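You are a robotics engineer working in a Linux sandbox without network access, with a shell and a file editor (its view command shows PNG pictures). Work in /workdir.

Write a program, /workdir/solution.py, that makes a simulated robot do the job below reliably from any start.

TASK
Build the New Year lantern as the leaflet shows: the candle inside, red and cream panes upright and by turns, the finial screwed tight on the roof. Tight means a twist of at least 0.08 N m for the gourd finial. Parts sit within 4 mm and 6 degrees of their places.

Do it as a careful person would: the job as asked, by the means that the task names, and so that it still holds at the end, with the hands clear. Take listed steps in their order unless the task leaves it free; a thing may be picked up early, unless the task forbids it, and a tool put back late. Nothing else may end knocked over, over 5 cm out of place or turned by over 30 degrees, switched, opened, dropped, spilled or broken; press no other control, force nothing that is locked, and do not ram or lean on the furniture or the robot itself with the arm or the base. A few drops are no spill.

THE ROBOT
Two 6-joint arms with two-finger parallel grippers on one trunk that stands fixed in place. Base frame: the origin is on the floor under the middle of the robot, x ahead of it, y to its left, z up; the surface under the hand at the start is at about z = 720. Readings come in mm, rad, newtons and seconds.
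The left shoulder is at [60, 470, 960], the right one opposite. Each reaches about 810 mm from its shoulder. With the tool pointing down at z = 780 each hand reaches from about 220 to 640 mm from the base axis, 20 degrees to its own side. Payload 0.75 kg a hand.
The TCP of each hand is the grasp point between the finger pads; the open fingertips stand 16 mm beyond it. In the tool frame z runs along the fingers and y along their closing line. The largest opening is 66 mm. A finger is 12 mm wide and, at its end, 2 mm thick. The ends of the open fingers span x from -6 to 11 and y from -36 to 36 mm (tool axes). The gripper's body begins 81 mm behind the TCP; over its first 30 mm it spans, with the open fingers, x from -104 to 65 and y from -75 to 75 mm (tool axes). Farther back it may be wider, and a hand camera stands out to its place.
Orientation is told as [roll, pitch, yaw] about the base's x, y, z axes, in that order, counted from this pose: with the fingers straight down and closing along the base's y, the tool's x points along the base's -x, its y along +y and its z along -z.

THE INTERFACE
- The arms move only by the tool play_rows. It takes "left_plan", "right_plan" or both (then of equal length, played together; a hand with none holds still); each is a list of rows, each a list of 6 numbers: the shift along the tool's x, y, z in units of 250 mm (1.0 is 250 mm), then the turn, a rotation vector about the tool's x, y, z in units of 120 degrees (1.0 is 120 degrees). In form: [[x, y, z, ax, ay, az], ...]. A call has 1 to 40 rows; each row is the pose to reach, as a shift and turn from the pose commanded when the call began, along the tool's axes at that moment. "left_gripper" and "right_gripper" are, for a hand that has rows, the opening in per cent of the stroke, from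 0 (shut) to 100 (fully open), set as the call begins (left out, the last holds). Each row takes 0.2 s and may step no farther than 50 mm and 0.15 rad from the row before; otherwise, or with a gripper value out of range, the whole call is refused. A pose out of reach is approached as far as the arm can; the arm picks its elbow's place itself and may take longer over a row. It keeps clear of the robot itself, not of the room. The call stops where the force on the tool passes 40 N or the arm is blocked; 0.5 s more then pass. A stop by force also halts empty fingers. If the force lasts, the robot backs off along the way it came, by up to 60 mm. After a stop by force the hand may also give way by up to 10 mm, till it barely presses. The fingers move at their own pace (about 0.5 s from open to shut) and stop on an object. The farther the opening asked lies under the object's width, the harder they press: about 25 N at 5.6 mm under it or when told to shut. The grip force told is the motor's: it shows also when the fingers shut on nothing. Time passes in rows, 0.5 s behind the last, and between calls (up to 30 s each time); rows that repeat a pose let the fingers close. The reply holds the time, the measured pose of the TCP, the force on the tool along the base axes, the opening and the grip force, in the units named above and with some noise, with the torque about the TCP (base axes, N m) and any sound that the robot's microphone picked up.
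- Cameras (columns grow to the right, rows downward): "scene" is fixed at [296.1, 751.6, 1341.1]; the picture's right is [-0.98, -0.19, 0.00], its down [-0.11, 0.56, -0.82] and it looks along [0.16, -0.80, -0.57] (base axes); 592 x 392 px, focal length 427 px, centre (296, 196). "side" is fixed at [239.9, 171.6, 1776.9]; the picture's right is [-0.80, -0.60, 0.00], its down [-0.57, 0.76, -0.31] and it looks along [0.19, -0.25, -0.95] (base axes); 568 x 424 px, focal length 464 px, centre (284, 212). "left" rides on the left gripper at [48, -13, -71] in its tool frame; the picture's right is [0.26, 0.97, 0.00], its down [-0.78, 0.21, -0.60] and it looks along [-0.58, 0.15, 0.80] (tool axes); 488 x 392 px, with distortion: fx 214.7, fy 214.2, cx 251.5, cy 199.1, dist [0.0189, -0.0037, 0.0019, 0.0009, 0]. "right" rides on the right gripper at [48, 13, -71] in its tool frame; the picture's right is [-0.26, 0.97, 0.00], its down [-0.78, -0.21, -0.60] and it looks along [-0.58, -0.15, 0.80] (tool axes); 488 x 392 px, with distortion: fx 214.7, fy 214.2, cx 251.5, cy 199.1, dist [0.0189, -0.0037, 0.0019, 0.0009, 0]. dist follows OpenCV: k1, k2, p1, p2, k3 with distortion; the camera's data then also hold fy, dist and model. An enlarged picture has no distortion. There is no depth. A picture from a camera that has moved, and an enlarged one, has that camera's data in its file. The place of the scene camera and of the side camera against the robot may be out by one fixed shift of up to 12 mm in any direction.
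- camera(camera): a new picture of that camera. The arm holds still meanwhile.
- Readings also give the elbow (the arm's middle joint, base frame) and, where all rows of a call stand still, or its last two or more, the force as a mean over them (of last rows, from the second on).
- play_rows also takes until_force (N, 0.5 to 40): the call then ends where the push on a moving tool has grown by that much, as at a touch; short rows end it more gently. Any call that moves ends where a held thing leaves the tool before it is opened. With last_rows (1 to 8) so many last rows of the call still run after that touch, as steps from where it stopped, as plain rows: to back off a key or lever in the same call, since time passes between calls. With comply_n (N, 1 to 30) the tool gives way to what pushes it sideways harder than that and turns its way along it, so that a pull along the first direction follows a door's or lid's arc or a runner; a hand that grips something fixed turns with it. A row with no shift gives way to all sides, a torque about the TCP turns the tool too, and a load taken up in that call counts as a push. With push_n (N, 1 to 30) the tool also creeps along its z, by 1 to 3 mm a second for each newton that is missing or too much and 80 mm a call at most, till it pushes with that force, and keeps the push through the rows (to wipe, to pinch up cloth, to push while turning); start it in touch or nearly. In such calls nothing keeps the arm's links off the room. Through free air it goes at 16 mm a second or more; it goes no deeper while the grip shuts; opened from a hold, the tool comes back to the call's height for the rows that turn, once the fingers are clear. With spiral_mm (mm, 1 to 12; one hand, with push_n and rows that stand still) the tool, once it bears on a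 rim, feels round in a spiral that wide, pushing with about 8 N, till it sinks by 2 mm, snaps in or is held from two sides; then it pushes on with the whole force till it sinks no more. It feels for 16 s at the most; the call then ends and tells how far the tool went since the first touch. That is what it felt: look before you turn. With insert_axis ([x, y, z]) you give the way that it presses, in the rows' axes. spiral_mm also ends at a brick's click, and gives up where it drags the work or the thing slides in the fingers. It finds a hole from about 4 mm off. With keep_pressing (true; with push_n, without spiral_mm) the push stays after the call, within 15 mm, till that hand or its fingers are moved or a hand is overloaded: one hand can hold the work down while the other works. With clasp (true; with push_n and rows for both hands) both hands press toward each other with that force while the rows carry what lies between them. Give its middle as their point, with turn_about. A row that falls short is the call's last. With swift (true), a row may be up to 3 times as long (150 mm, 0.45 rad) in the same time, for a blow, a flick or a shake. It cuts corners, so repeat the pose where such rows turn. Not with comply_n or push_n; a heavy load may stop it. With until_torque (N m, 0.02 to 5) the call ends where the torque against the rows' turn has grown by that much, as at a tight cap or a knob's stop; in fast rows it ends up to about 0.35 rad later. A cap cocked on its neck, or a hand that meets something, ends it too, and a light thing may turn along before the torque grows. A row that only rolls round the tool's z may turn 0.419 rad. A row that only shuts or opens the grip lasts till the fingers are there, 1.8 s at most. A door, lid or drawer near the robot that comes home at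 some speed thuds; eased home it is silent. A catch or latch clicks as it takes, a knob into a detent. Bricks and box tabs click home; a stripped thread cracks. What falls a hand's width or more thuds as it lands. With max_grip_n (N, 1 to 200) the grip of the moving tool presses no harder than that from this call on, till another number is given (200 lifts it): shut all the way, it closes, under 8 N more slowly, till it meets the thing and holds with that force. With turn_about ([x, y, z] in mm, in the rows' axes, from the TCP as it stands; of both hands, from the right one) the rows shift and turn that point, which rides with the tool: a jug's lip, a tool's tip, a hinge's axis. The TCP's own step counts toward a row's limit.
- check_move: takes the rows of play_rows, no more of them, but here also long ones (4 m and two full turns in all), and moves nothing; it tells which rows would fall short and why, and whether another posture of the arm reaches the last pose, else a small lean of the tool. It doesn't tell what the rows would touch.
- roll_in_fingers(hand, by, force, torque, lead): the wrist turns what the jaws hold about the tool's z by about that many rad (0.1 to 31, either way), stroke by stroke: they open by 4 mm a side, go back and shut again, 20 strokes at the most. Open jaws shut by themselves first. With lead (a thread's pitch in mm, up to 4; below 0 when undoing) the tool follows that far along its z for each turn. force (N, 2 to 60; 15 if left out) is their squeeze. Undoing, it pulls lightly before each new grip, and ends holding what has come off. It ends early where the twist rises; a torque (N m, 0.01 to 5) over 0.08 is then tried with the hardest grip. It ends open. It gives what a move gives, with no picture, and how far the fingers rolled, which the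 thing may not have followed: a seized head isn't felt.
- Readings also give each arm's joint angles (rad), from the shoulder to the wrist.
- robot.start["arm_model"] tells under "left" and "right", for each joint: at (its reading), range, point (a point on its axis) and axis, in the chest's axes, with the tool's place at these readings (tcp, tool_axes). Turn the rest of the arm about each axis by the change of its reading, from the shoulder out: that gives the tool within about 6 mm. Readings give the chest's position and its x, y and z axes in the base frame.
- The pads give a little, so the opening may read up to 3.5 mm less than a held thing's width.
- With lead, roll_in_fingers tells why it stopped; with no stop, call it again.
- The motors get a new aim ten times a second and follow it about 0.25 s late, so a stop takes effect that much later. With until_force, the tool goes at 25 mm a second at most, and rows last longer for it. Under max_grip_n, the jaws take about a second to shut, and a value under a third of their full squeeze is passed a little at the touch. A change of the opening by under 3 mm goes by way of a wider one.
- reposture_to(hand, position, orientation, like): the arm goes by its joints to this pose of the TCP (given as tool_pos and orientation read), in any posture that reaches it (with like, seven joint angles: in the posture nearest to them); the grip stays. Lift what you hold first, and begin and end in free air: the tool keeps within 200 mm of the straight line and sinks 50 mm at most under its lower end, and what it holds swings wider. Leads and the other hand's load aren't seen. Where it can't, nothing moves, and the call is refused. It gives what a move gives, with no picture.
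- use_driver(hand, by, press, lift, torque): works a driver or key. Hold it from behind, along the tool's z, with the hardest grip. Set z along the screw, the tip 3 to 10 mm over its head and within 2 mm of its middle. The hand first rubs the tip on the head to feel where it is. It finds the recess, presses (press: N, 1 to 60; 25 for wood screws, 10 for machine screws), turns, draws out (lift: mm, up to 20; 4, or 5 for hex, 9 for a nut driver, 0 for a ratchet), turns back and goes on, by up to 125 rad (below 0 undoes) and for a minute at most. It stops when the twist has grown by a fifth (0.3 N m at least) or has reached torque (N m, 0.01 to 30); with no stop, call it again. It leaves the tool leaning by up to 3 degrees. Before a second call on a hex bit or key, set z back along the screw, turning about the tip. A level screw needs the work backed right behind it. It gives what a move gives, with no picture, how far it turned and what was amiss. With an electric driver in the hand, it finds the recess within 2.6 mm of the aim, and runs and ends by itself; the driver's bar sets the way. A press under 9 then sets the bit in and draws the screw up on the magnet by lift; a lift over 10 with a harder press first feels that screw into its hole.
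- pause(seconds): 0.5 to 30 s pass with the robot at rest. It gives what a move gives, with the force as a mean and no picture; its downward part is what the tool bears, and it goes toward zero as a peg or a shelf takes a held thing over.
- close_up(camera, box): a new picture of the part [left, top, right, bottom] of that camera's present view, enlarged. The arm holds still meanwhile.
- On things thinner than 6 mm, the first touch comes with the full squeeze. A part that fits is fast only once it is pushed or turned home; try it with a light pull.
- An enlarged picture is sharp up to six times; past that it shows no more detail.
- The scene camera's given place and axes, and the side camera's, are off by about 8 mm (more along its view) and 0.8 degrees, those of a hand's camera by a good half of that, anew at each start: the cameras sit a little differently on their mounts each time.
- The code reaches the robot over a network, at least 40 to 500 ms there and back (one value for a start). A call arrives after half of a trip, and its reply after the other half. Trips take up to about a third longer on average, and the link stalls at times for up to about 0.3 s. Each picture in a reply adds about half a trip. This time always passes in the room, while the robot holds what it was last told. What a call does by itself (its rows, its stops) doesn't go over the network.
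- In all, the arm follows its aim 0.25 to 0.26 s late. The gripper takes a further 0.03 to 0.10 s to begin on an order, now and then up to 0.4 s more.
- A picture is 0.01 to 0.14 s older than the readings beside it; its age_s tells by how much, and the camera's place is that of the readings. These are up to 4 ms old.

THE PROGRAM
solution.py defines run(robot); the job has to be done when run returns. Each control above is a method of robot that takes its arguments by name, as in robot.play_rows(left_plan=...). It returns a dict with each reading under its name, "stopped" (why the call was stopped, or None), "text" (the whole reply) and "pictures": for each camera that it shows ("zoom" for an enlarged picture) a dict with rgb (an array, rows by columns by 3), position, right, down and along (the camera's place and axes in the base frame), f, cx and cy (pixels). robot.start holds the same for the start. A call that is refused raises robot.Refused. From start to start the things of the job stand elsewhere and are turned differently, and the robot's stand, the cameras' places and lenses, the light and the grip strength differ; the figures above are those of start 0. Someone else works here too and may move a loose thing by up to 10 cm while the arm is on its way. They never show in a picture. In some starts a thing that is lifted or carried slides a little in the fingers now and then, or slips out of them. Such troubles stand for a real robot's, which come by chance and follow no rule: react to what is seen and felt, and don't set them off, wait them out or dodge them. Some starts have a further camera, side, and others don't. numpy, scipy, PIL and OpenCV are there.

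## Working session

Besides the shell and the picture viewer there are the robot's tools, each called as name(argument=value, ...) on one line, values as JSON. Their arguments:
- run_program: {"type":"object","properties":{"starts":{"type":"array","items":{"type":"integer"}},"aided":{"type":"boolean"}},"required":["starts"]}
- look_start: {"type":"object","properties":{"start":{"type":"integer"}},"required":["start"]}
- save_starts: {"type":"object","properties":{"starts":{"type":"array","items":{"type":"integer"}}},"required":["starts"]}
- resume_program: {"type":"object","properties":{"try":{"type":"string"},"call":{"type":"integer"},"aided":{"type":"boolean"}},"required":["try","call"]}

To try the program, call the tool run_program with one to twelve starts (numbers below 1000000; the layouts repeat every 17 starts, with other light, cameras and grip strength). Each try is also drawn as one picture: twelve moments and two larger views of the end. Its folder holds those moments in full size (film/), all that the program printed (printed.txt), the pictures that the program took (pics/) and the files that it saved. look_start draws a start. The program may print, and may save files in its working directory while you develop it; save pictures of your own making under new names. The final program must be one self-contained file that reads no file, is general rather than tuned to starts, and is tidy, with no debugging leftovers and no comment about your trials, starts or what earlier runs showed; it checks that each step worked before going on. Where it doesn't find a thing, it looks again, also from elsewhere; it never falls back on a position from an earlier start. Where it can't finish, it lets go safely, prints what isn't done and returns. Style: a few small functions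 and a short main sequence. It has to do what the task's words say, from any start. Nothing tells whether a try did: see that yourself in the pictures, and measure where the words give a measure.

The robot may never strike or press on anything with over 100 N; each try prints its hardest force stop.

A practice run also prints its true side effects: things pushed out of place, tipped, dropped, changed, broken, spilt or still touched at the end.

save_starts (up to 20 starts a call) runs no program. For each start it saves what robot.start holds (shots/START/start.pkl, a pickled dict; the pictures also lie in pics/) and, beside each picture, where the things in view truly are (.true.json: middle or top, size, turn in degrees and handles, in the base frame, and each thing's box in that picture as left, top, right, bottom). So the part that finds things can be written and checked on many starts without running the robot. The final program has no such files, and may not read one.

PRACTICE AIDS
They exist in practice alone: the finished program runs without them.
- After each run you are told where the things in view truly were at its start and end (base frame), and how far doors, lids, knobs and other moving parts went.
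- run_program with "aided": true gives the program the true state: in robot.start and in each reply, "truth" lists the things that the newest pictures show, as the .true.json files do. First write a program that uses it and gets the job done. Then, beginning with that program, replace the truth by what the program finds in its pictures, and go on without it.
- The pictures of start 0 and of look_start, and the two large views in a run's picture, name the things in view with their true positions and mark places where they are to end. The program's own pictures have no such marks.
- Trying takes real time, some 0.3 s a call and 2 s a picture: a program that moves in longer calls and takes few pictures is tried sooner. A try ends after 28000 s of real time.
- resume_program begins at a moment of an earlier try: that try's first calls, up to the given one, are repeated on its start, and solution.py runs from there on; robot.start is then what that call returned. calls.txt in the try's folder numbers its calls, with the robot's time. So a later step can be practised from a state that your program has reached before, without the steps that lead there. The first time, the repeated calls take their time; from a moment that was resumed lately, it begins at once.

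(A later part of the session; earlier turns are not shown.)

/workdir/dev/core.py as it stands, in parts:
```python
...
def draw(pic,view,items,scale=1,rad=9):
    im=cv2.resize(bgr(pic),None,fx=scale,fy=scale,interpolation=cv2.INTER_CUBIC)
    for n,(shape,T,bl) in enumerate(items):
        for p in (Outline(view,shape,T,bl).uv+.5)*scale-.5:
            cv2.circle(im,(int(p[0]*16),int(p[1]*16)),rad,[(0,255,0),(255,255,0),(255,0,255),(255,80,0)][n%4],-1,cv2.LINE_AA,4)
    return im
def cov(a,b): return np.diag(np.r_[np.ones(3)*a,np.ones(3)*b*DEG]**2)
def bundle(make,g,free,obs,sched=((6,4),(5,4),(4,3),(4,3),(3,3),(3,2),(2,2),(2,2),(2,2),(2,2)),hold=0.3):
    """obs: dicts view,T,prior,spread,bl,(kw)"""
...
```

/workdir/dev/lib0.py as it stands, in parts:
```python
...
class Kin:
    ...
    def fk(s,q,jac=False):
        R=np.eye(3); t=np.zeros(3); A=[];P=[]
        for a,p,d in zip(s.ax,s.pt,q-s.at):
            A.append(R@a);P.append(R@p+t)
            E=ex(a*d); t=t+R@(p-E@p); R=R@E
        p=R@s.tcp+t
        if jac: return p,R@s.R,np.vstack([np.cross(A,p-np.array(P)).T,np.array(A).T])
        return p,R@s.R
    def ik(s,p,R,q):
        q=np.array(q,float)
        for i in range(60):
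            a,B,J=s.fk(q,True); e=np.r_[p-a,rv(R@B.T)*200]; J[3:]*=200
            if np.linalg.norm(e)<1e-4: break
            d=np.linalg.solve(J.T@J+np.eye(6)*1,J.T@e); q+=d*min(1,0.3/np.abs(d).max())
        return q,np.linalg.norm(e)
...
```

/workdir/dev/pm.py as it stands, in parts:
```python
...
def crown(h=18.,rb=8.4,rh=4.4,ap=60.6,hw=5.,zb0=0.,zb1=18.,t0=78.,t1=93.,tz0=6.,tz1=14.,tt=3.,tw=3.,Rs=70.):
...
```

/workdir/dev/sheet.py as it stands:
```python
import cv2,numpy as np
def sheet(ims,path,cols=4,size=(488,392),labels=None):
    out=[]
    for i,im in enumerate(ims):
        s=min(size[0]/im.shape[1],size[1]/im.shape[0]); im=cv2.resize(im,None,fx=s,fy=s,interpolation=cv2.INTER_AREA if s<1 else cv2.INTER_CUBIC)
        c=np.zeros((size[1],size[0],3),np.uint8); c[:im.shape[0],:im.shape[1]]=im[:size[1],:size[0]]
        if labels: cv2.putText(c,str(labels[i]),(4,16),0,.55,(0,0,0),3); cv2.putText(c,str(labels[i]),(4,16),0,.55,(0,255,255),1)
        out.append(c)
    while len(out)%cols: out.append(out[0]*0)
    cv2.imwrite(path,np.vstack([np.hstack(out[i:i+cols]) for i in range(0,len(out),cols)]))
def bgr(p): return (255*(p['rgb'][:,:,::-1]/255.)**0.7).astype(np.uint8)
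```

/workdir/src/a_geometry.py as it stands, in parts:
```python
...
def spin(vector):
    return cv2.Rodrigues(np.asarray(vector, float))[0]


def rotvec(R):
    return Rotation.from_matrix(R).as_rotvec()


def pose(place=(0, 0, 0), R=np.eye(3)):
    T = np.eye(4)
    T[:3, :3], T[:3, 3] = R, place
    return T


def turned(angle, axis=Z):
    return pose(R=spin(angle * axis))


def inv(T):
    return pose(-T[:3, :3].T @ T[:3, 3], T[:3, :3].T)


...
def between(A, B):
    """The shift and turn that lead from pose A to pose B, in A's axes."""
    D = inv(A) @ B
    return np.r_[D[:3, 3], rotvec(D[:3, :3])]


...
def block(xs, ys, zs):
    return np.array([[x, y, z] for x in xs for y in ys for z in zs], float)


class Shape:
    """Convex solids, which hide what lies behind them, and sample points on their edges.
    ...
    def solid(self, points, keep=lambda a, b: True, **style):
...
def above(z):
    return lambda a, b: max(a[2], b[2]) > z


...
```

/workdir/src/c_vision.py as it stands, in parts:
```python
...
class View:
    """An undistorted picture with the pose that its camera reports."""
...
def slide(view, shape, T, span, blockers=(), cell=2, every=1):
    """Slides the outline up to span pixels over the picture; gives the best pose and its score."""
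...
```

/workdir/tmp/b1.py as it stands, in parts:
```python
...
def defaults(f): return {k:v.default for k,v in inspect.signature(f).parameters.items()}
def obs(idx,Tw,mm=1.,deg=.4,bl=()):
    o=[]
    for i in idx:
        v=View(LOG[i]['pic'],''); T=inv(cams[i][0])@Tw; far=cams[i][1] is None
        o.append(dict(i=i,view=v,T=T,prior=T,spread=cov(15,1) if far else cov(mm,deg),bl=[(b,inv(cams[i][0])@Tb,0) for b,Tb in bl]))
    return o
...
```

View /workdir/tmp/a.png

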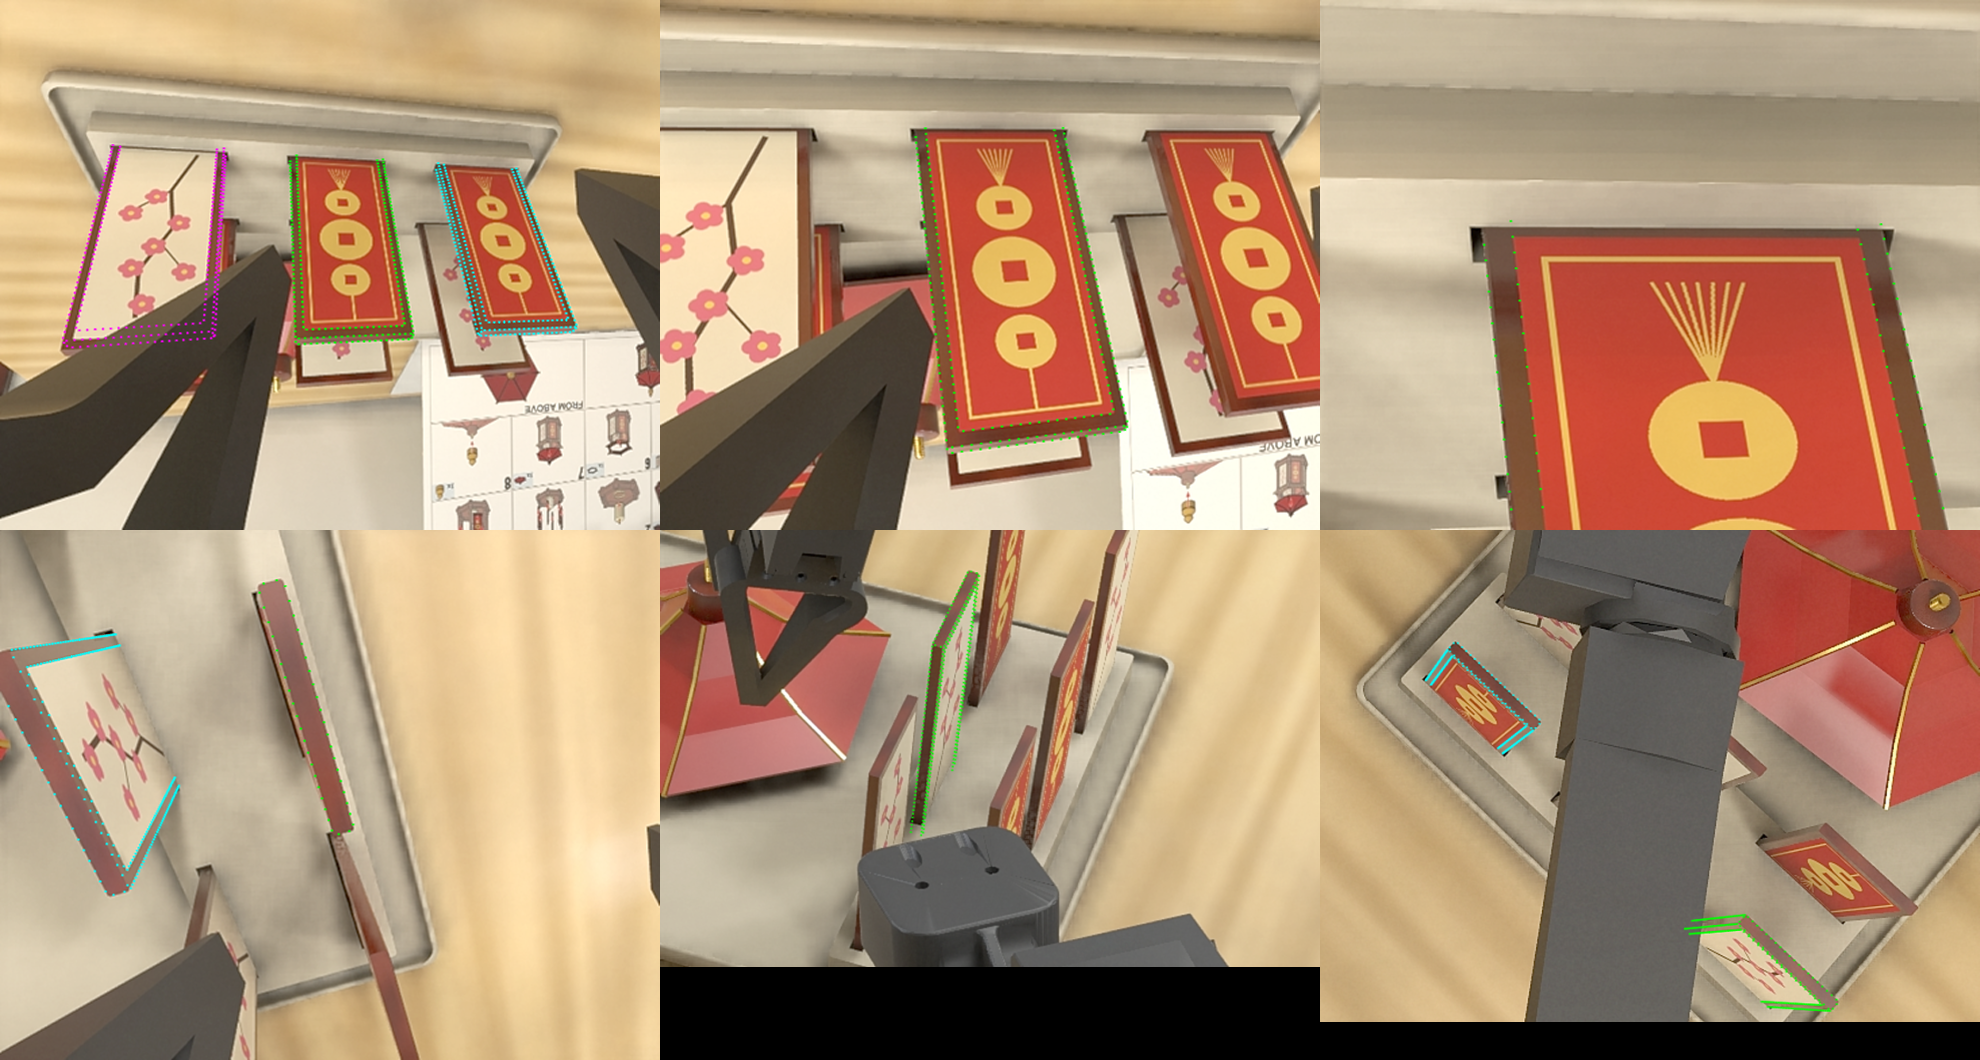

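View /workdir/tmp/b.png

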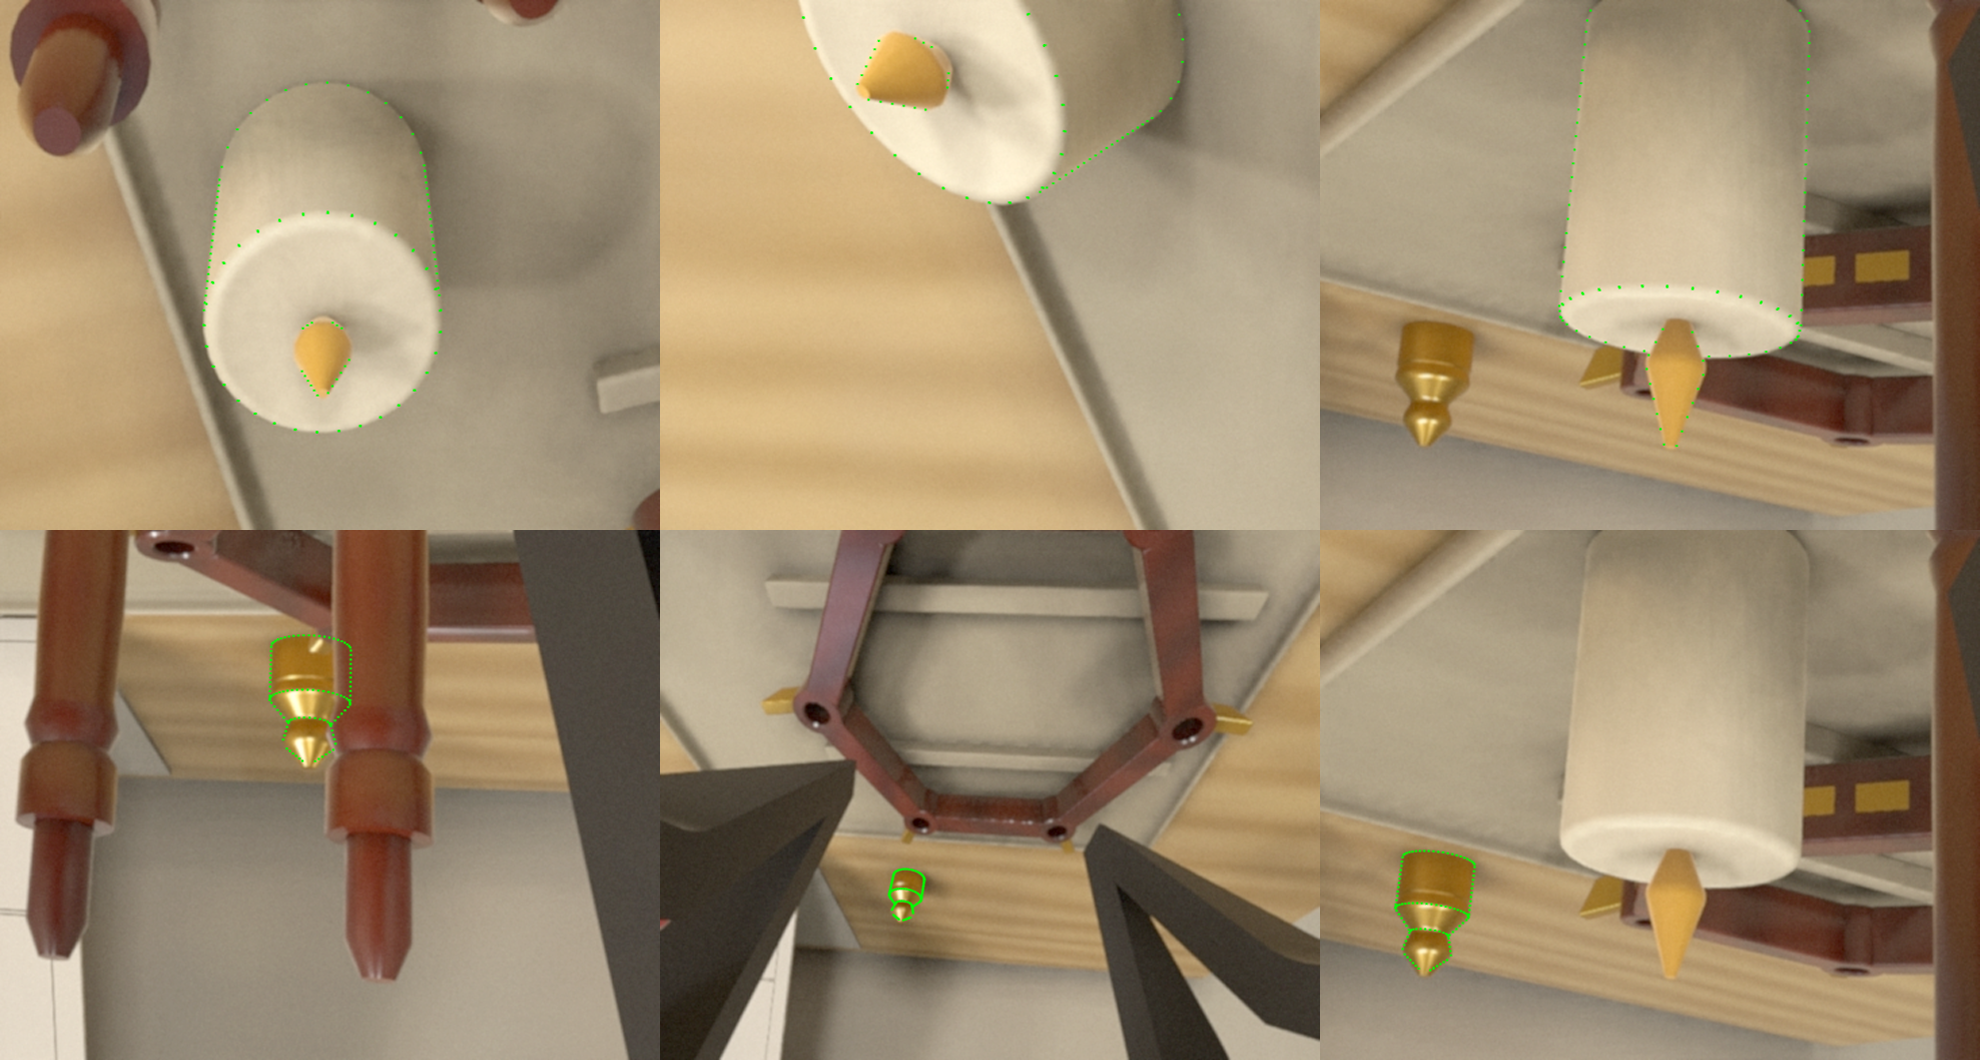

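```bash
cd /workdir && cat > tmp/v1.py <<'E'
import sys; sys.path.insert(0,'dev')
from core import *
LOG,MOV,st=pickle.load(open('runs/006_start5/log.pkl','rb'))
idx=[0,4,8,12,14,16]
f=lambda p:(255*(p['rgb'][:,:,::-1]/255.)**0.5).astype(np.uint8)
sheet([f(LOG[i]['pic']) for i in idx],'tmp/a.png',cols=3,size=(660,530),labels=idx)
idx=[2,3,6,7,10,11]
sheet([f(LOG[i]['pic']) for i in idx],'tmp/b.png',cols=3,size=(660,500),labels=idx)
E
python3 tmp/v1.py
```

```text
(no output)
```

View /workdir/tmp/a.png

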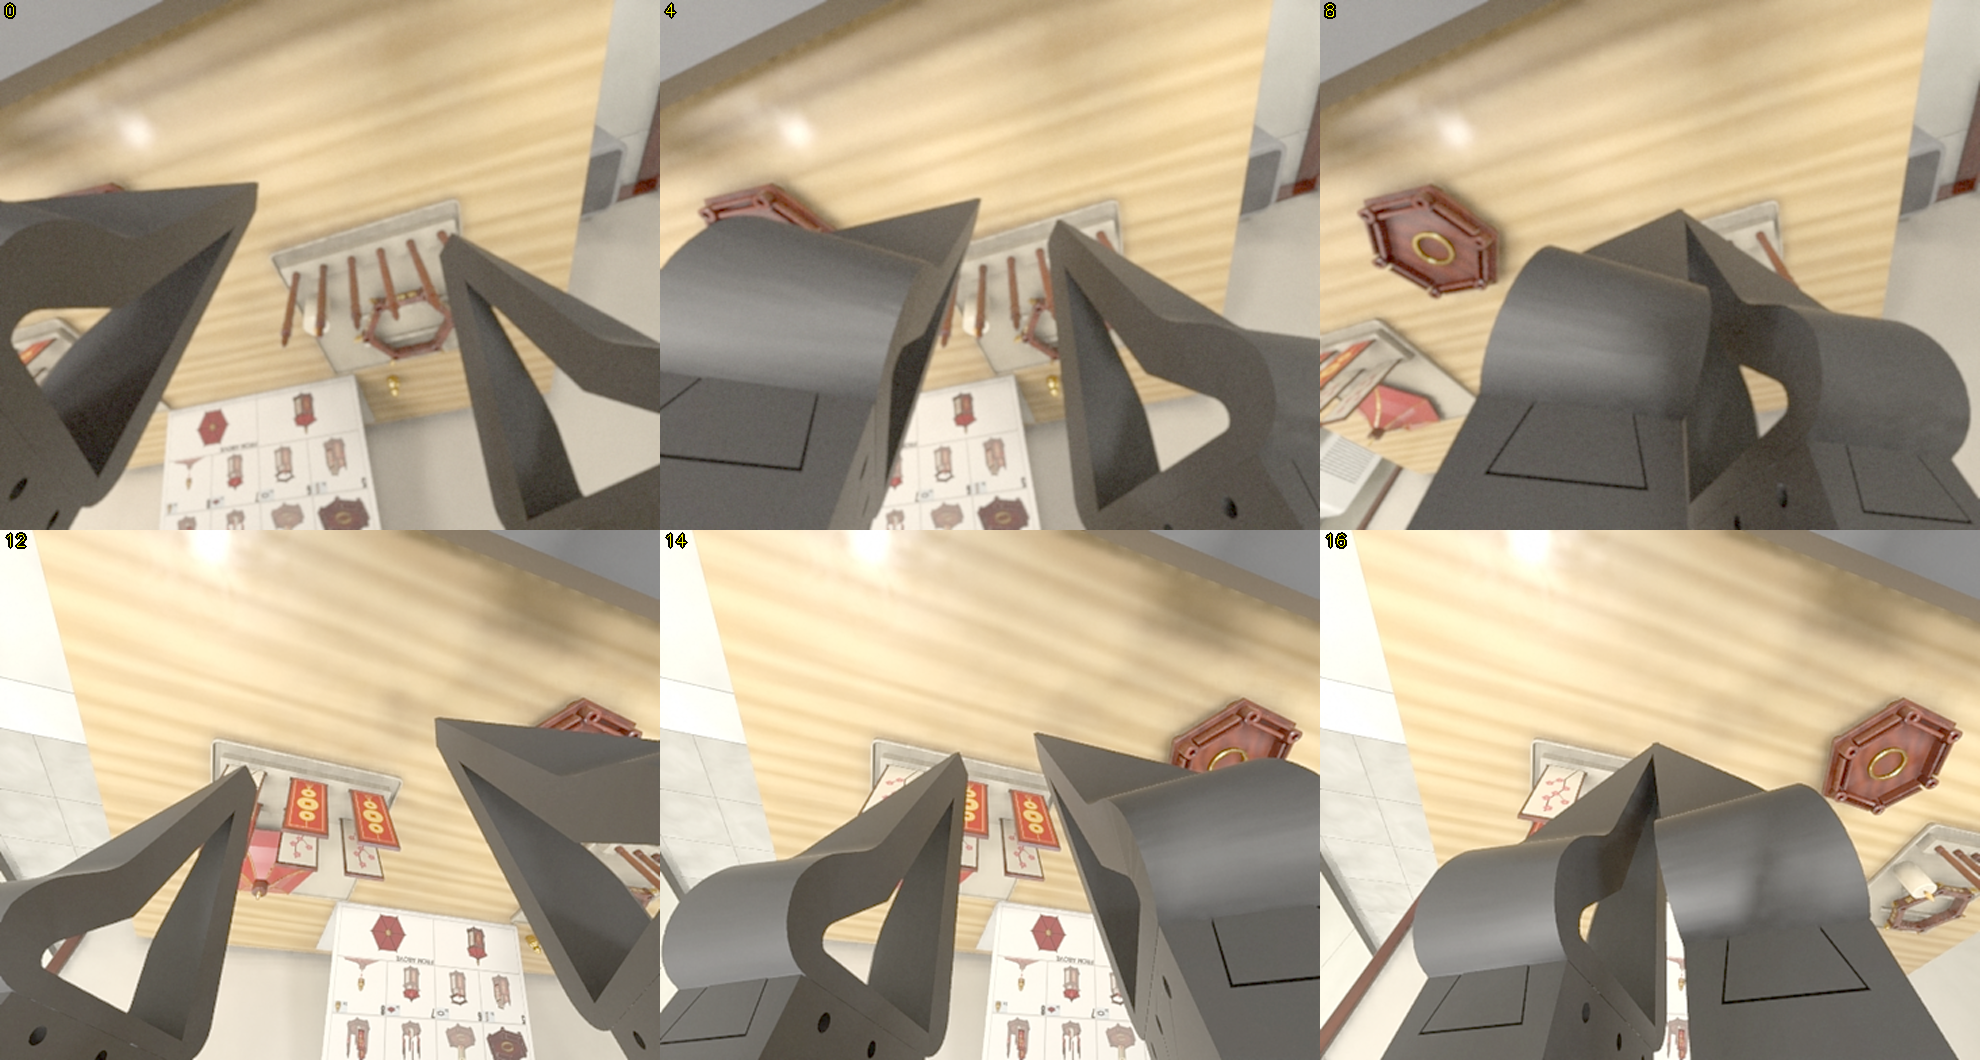

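View /workdir/tmp/b.png

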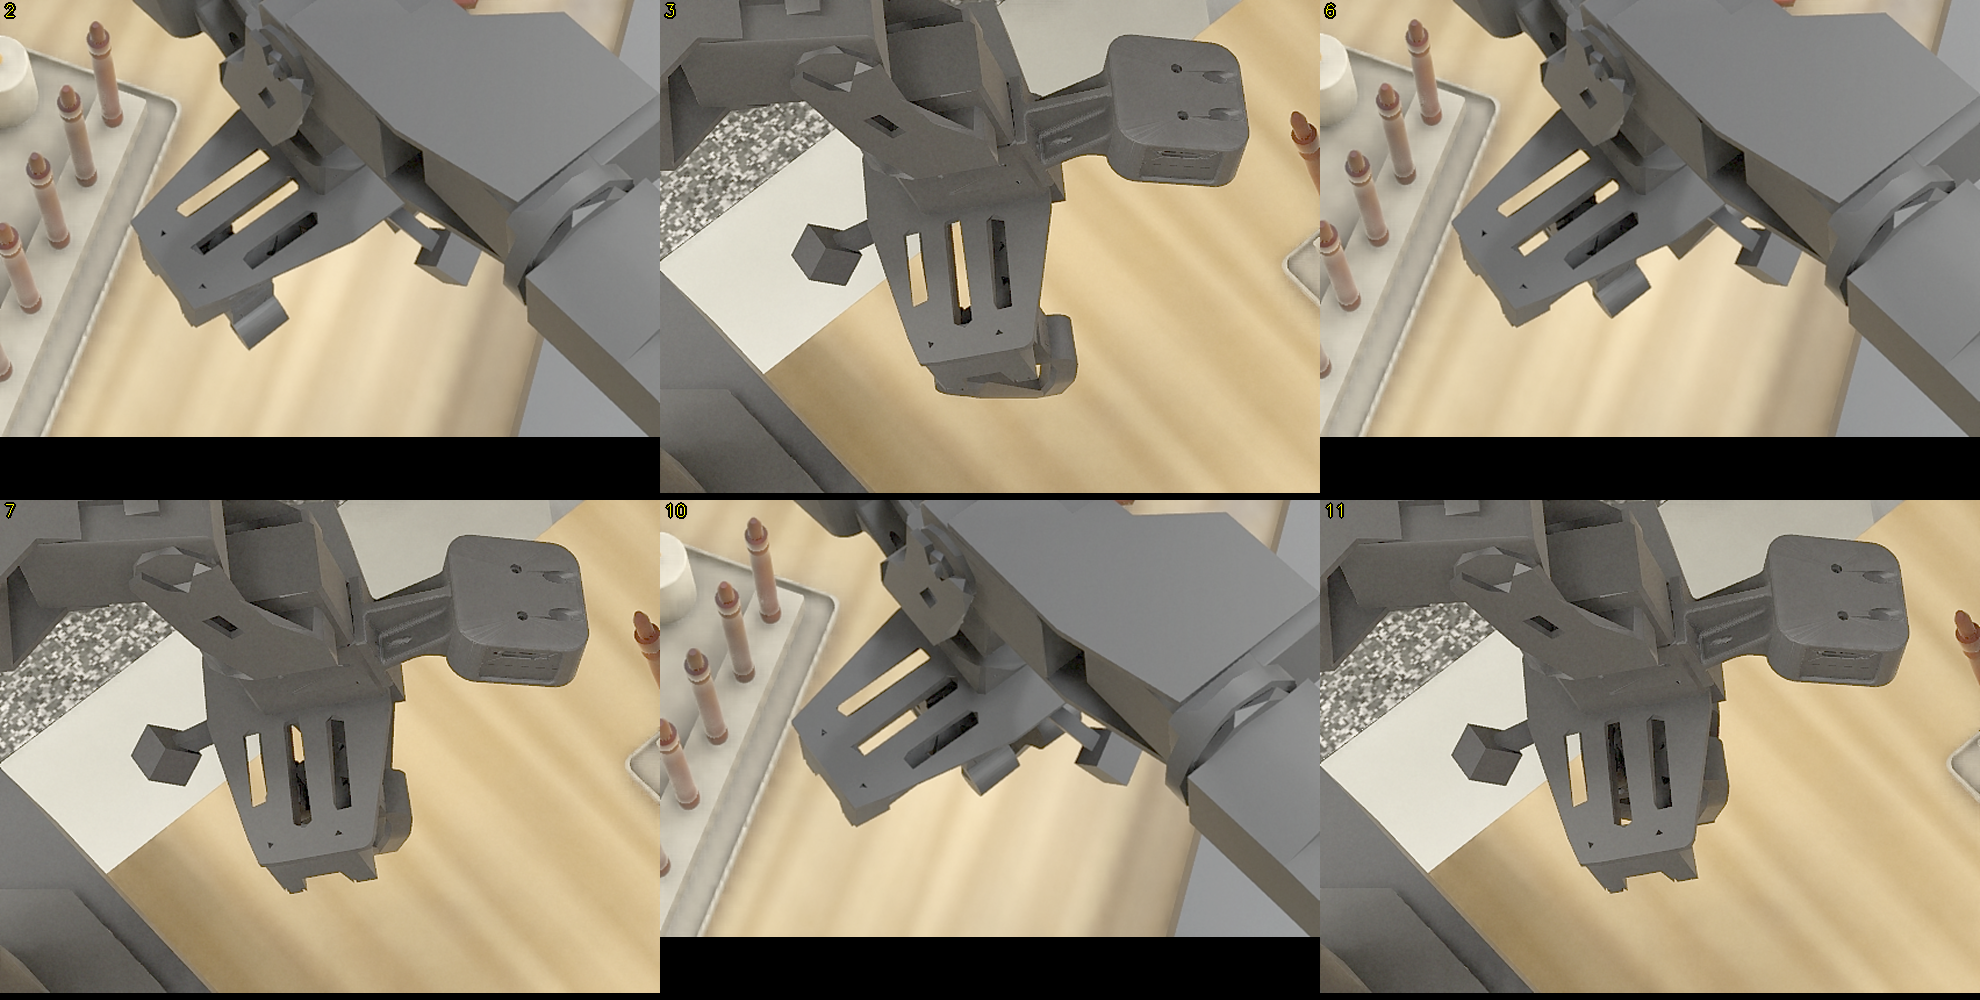

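```bash
cd /workdir && cat >> dev/pm.py <<'E'
def fingers(w=66,a0=-3.,a1=7.,d0=0.,d1=1.5,b0=-14.,b1=18.,e0=6.,e1=24.,zt=16.,wx=1.,wz=-3.,c0=-8.,c1=9.):
    s=Shape(2.)
    for sg in (-1,1):
        P=np.vstack([block([a0,a1],[d0,d1],[zt]),block([b0,b1],[e0,e1],[-39.4])]); P[:,1]=sg*(w/2+P[:,1])
        s.solid(P,keep=above(0),sign=-1)
    return s
E
cat > tmp/b4.py <<'E'
import sys; sys.path.insert(0,'tmp')
from b1 import *
g=defaults(fingers); g.pop('w'); o=[]
for i in (0,1,4,5,12,13,14,15):
    v=View(LOG[i]['pic'],''); T=inv(cams[i][1]); w=MOV[LOG[i]['mov']]['w']; print(w)
    o.append(dict(i=i,view=v,T=T,prior=T,spread=cov(.15,.1),bl=(),kw=dict(w=w)))
fr=['a0','a1','d0','d1','b0','b1','e0','e1','zt']
g=bundle(fingers,g,fr,o,sched=((16,),(16,),(12,),(12,),(8,),(8,),(6,),(6,),(4,),(4,),(3,),(3,),(2,)),hold=.05)
def dr(x):
    p=dict(rgb=(255*(LOG[x['i']]['pic']['rgb']/255.)**.7).astype(np.uint8))
    return draw(p,x['view'],[(fingers(**g,**x['kw']),x['T'],())],1.35)
sheet([dr(x) for x in o[:3]+o[4:7]],'tmp/a.png',cols=3,size=(660,530))
for x in o: print(between(x['prior'],x['T']))
E
time python3 tmp/b4.py
```

```text
66.0
66.0
26.0
26.0
66.0
66.0
26.0
26.0
score [0.49 0.43 0.45 0.46 0.59 0.55 0.57 0.56] {'a0': -1.64, 'a1': 8.42, 'd0': -0.09, 'd1': 1.54, 'b0': -22.02, 'b1': 18.82, 'e0': 5.76, 'e1': 27.2, 'zt': 15.43, 'wx': 1.0, 'wz': -3.0, 'c0': -8.0, 'c1': 9.0}
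[ 0.17 -0.21  0.03 -0.   -0.    0.  ]
[ 0.14 -0.23  0.08 -0.    0.    0.  ]
[ 0.11 -0.16  0.05 -0.   -0.    0.  ]
[ 0.19 -0.23  0.13 -0.   -0.    0.  ]
[-0.16 -0.23 -0.09 -0.    0.    0.  ]
[-0.14 -0.21 -0.11 -0.   -0.    0.  ]
[-0.22 -0.22 -0.11 -0.    0.    0.  ]
[-0.22 -0.2  -0.13  0.    0.    0.  ]
real	0m1.103s
user	0m1.214s
sys	0m0.077s
```

View /workdir/tmp/a.png

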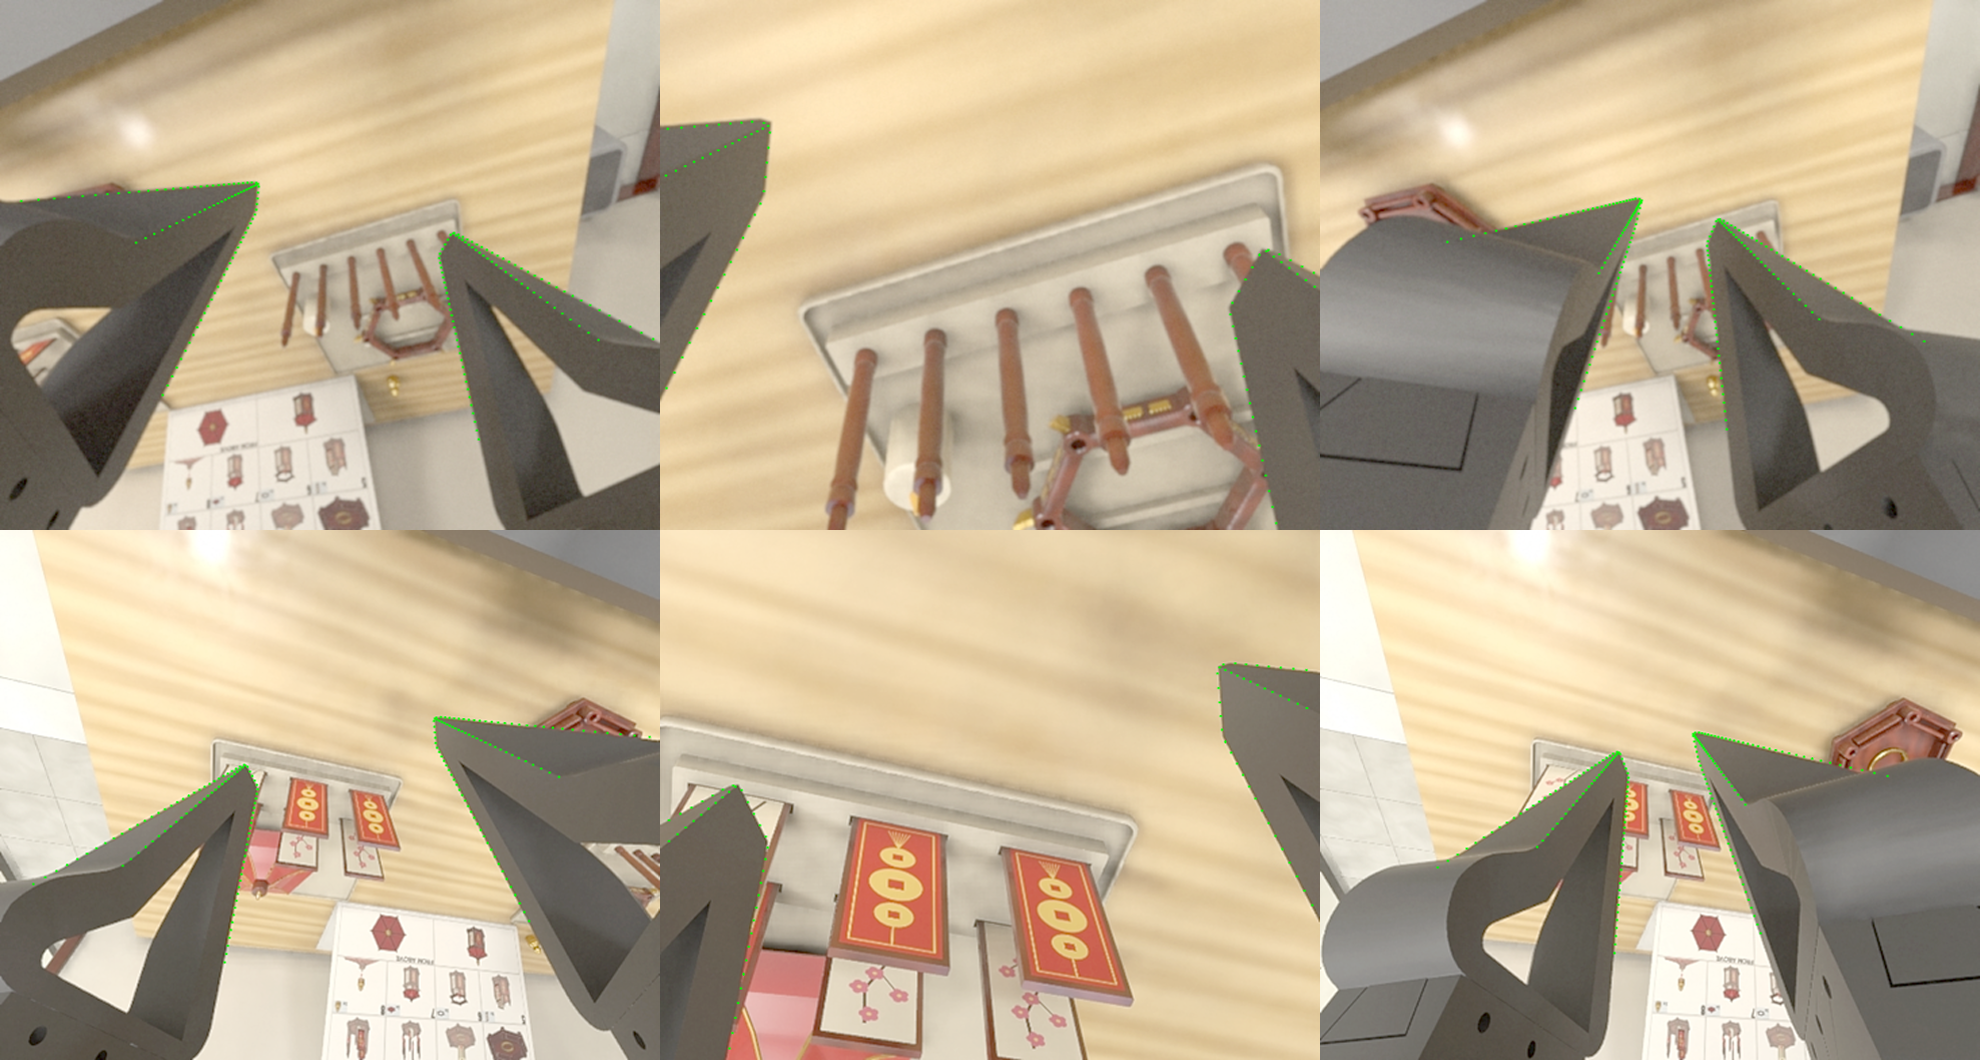

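```bash
cd /workdir && cat > tmp/b5.py <<'E'
import sys; sys.path.insert(0,'tmp')
from b1 import *
from lib0 import ori,Kin
def grip(w,sg):
    s=fingers(w,a0=-1.8,a1=8.2,d0=-.1,d1=1.5,b0=-22.2,b1=18.6,e0=5.8,e1=27.2,zt=15.4); s.step=1
    for k in (-1,1):
        s.solid(block([-26,33],[k*(w/2+6),k*(w/2+30)],[-41,-66]))
        s.solid(block([-24,24],[k*(w/2+6),k*(w/2+42)],[-66,-100]))
    s.solid(np.vstack([block([-22,22],[-75,75],[-81,-100]),block([-32,32],[-75,75],[-100]),block([-35,35],[-25,25],[-135])]))
    s.solid(block([-104,-60],[-22,22],[-85,-128]))
    s.solid(block([40,66],[sg*1,sg*27],[-70,-96]))
    return s
ims=[]
# scene/side pose errors from fitted crown
err={}
for i,cam in ((45,'scene'),(49,'side')):
    S=crown(rb=9.2,rh=5,hw=5.9,zb0=1.3,t1=92.2,tz0=7.7,tz1=12,tt=4.7,tw=2.7); Tw=pose([606.6,346.1,734])@turned(-90*DEG)
    x=obs([i],Tw)[0]; T,s=slide(x['view'],S,x['T'],80); T,s,_=fit(x['view'],S,T,T,cov(15,1)); err[cam]=Tw@inv(T)@inv(cams[i][0]); print(s)
for i,j,w in ((2,0,66),(3,0,66),(6,4,26),(7,4,26)):
    tool=cams[j][0]@inv(cams[j][1]); v=View(LOG[i]['pic'],''); ims.append(draw(LOG[i]['pic'],v,[(grip(w,-1),inv(err[LOG[i]['cam']]@cams[i][0])@tool,())],1.5))
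sheet(ims,'tmp/a.png',cols=2,size=(890,640))
E
time python3 tmp/b5.py
```

```text
0.6920861122665155
0.7941410907782925
real	0m0.839s
user	0m0.790s
sys	0m0.142s
```

View /workdir/tmp/a.png

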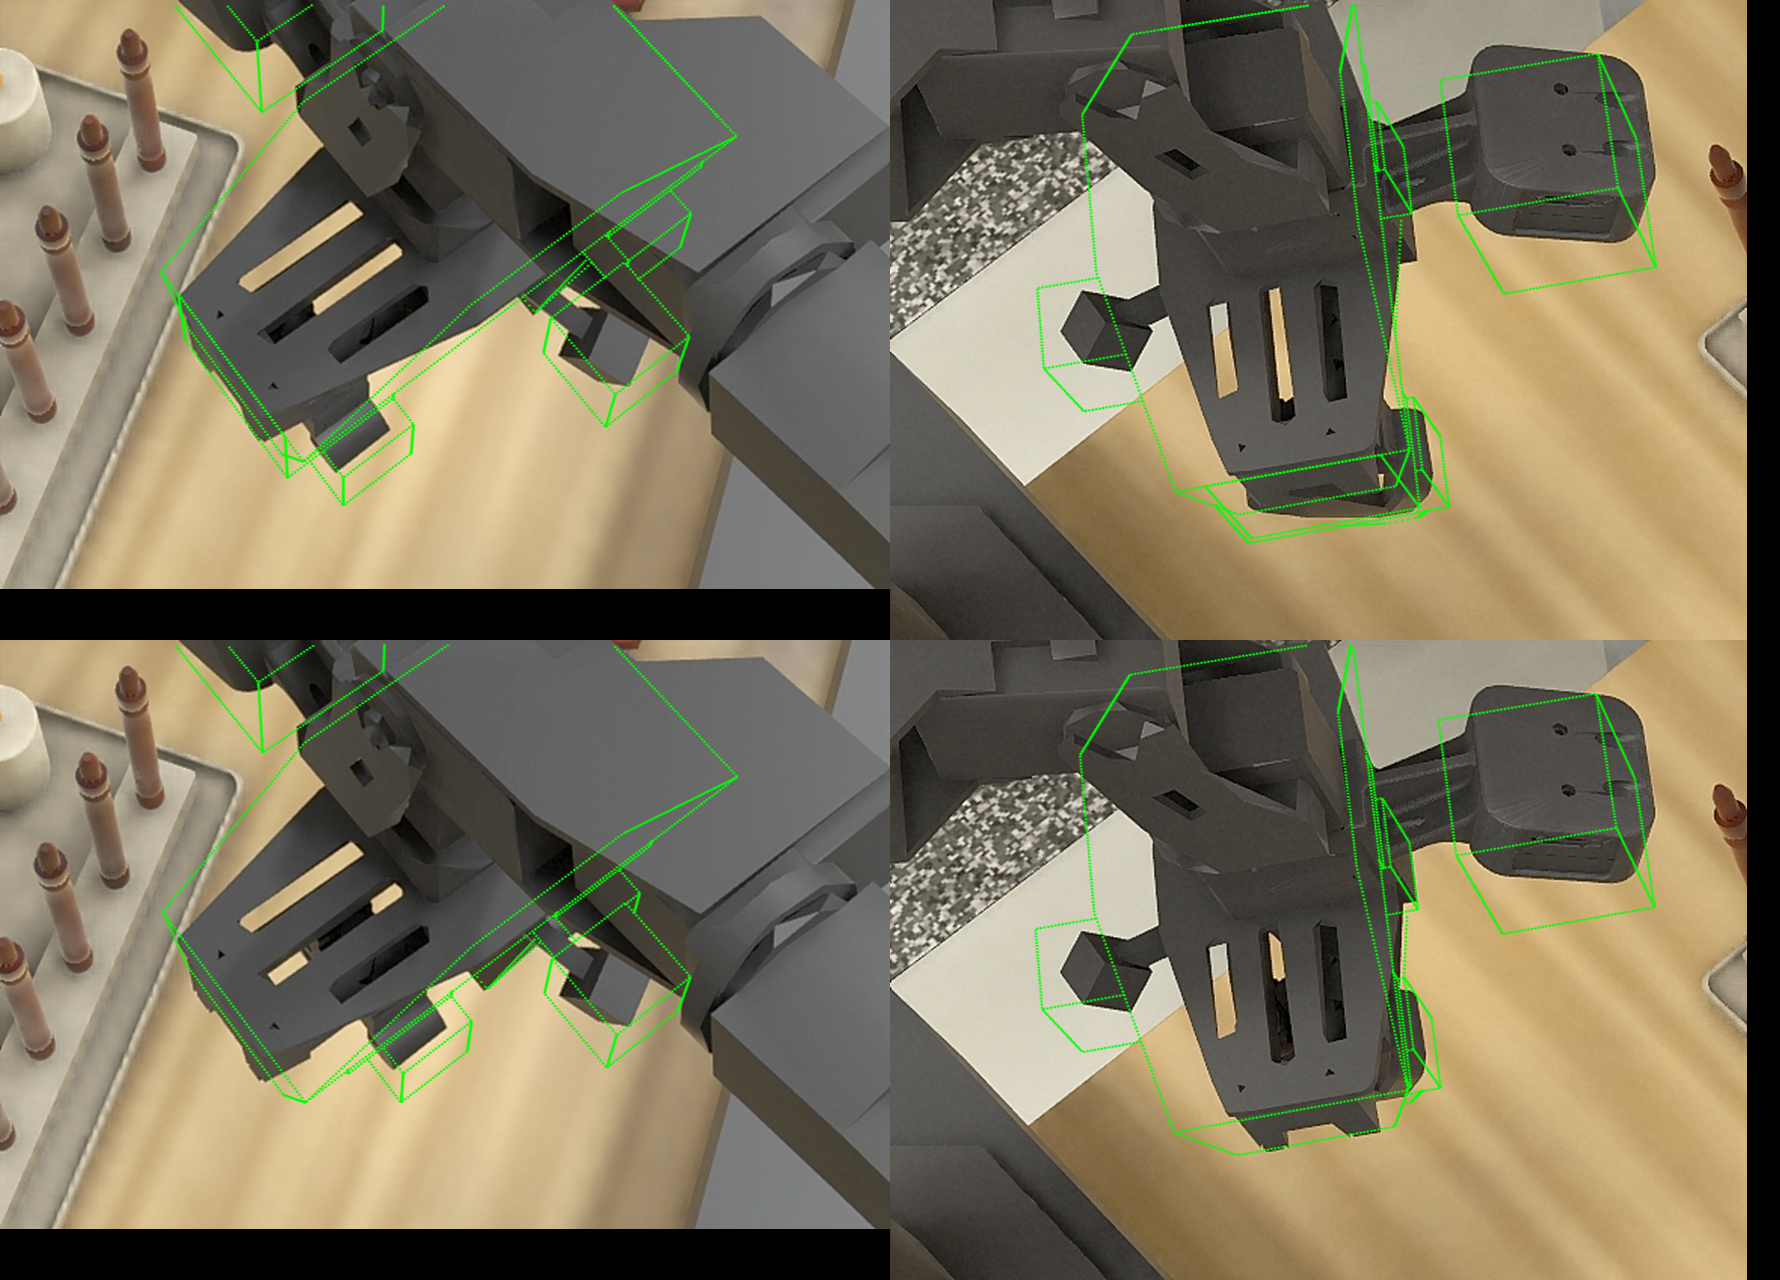

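```bash
cd /workdir && cat > tmp/a9.py <<'E'
import sys; sys.path.insert(0,'dev')
from lib0 import Kin,ori
from core import *
for run in ('005','006'):
  LOG,MOV,st=pickle.load(open(f'runs/{run}_start5/log.pkl','rb'))
  for side in ('left','right'):
    K=Kin(st,side); Mn=pose([48,-12.8 if side=='left' else 12.8,-70.9],spin(np.radians([-31.15,-23.99,72.42] if side=='left' else [-25.66,-33.37,100.8])))
    A=[];B=[];C=[];seen=set()
    for l in LOG:
        if l['cam']==side and l['mov'] not in seen:
            seen.add(l['mov'])
            m=MOV[l['mov']]; T=View(l['pic'],'').told@inv(Mn)
            p,R=K.fk(m['q']); A.append(np.r_[T[:3,3]-p,rotvec(T[:3,:3]@R.T)*1e3]); B.append(np.r_[T[:3,3]-m['p'],rotvec(T[:3,:3]@m['R'].T)*1e3])
            C.append((K.ik(T[:3,3],T[:3,:3],m['q'])[0]-m['q'])*1e3)
    print(run,side,'cam-fk(joints)',np.mean(A,0),np.std(A,0),'\n   cam-tool',np.mean(B,0),np.std(B,0),'\n   joints',np.mean(C,0),np.std(C,0))
print(st['arm_model']['left']); print(LOG[0]['pic']['position'],LOG[0]['pic']['right'],LOG[0]['pic'].keys()); print(MOV[3]['text'])
E
python3 tmp/a9.py
```

```text
005 left cam-fk(joints) [-0.09 -0.52  0.09  0.42 -0.55  1.1 ] [0.43 0.46 0.39 1.82 1.16 1.37] 
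   cam-tool [ 0.03 -0.46  0.07  0.71 -0.17  1.71] [0.35 0.49 0.21 1.86 1.39 1.51] 
   joints [ 1.22  1.41 -2.42 -1.16  1.1   2.8 ] [0.58 1.33 2.52 3.21 3.08 3.37]
005 right cam-fk(joints) [-1.23 -0.27  0.1   0.71 -0.21  2.03] [0.38 0.85 0.37 2.4  1.6  1.85] 
   cam-tool [-1.2  -0.34  0.05  0.74  0.01  1.89] [0.35 0.77 0.38 2.27 1.57 1.85] 
   joints [ 1.75 -2.5   4.68  0.2  -2.9  -0.31] [0.9  1.64 2.83 1.04 3.91 1.91]
006 left cam-fk(joints) [-0.16 -0.52  0.06  0.64 -0.19  1.3 ] [0.19 0.32 0.32 0.79 0.66 0.64] 
   cam-tool [-0.04 -0.45  0.06  0.81 -0.17  1.7 ] [0.17 0.18 0.14 0.83 0.59 0.69] 
   joints [ 2.13  0.48 -0.99 -1.7   0.8   4.36] [1.2  0.78 1.22 6.97 1.24 7.24]
006 right cam-fk(joints) [-1.22 -0.33  0.15  0.7  -0.15  2.03] [0.25 0.16 0.37 0.66 1.06 0.86] 
   cam-tool [-1.32 -0.38  0.21  0.71  0.03  1.53] [0.25 0.06 0.23 0.34 0.51 0.55] 
   joints [  0.46  -4.35   4.85  14.38  -0.86 -15.35] [ 1.03  0.94  1.57 35.05  2.24 35.57]
{'at': [0.91665, 0.34819, 0.0, 1.29294, 0.00227, 1.51477, 0.9142], 'range': [[-3.05433, 3.05433], [-1.81514, 1.22173], [0.0, 0.0], [0.03491, 3.10669], [-3.05433, 3.05433], [-1.8326, 2.19911], [-3.05433, 3.05433]], 'point': [[60.0, 470.0, -48.0], [60.0, 470.0, 0.0], [60.0, 470.0, 0.0], [156.4, 344.3, 261.7], [277.8, 186.0, 247.6], [338.5, 106.9, 240.6], [337.4, 107.9, 135.8]], 'axis': [[0.0, 0.0, -1.0], [0.7935, 0.6085, 0.0], [0.0, 0.0, 0.0], [0.7935, 0.6085, 0.0], [-0.607, 0.7916, 0.0703], [0.7934, 0.6087, -0.0022], [0.0105, -0.01, 0.9999]], 'slides': [False, False, False, False, False, False, False], 'tcp': [336.5, 108.9, 40.9], 'tool_axes': [[-1.0, 0.0015, 0.0097], [0.0016, 0.9999, 0.01], [-0.0097, 0.01, -0.9999]]}
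[ 235.7  345.6 1071. ] [ 0.3   0.95 -0.01] dict_keys(['position', 'right', 'down', 'along', 'f', 'cx', 'cy', 'age_s', 'rgb'])
clock: 14.3
left_tool_pos: [281.1, 332.3, 999.3]
left_orientation: [-0.005, 0.002, -0.565]
left_ft_force: [4.9, -3.3, 1.1]
left_mean force: [5.53, -2.98, 0.26]
left_wrist_torque: [-0.03, 0.13, 0.0]
left_grip_width: 0.0
left_finger_force: 25.5
left_joint angles: [0.553, -0.3, 0.0, 2.089, 0.005, 1.354, -0.012]
left_elbow: [33.0, 487.0, 1263.8]
right_tool_pos: [280.5, -328.1, 999.5]
right_orientation: [0.007, 0.004, 0.566]
right_ft_force: [9.7, 6.9, 4.2]
right_mean force: [8.99, 6.08, 3.68]
right_wrist_torque: [-0.14, 0.27, -0.02]
right_grip_width: 66.0
right_finger_force: 0.1
right_joint angles: [0.567, -0.295, 0.0, 2.084, 0.007, 1.356, -0.002]
right_elbow: [35.1, -486.1, 1264.0]
right joints allow a turn about the tool's z of: [2.967, -2.967]
chest position: [0.1, -0.1, 959.9]
chest axes: [[1.0, 0.0, 0.0], [0.0, 1.0, 0.0], [0.0, 0.0, 1.0]]
```

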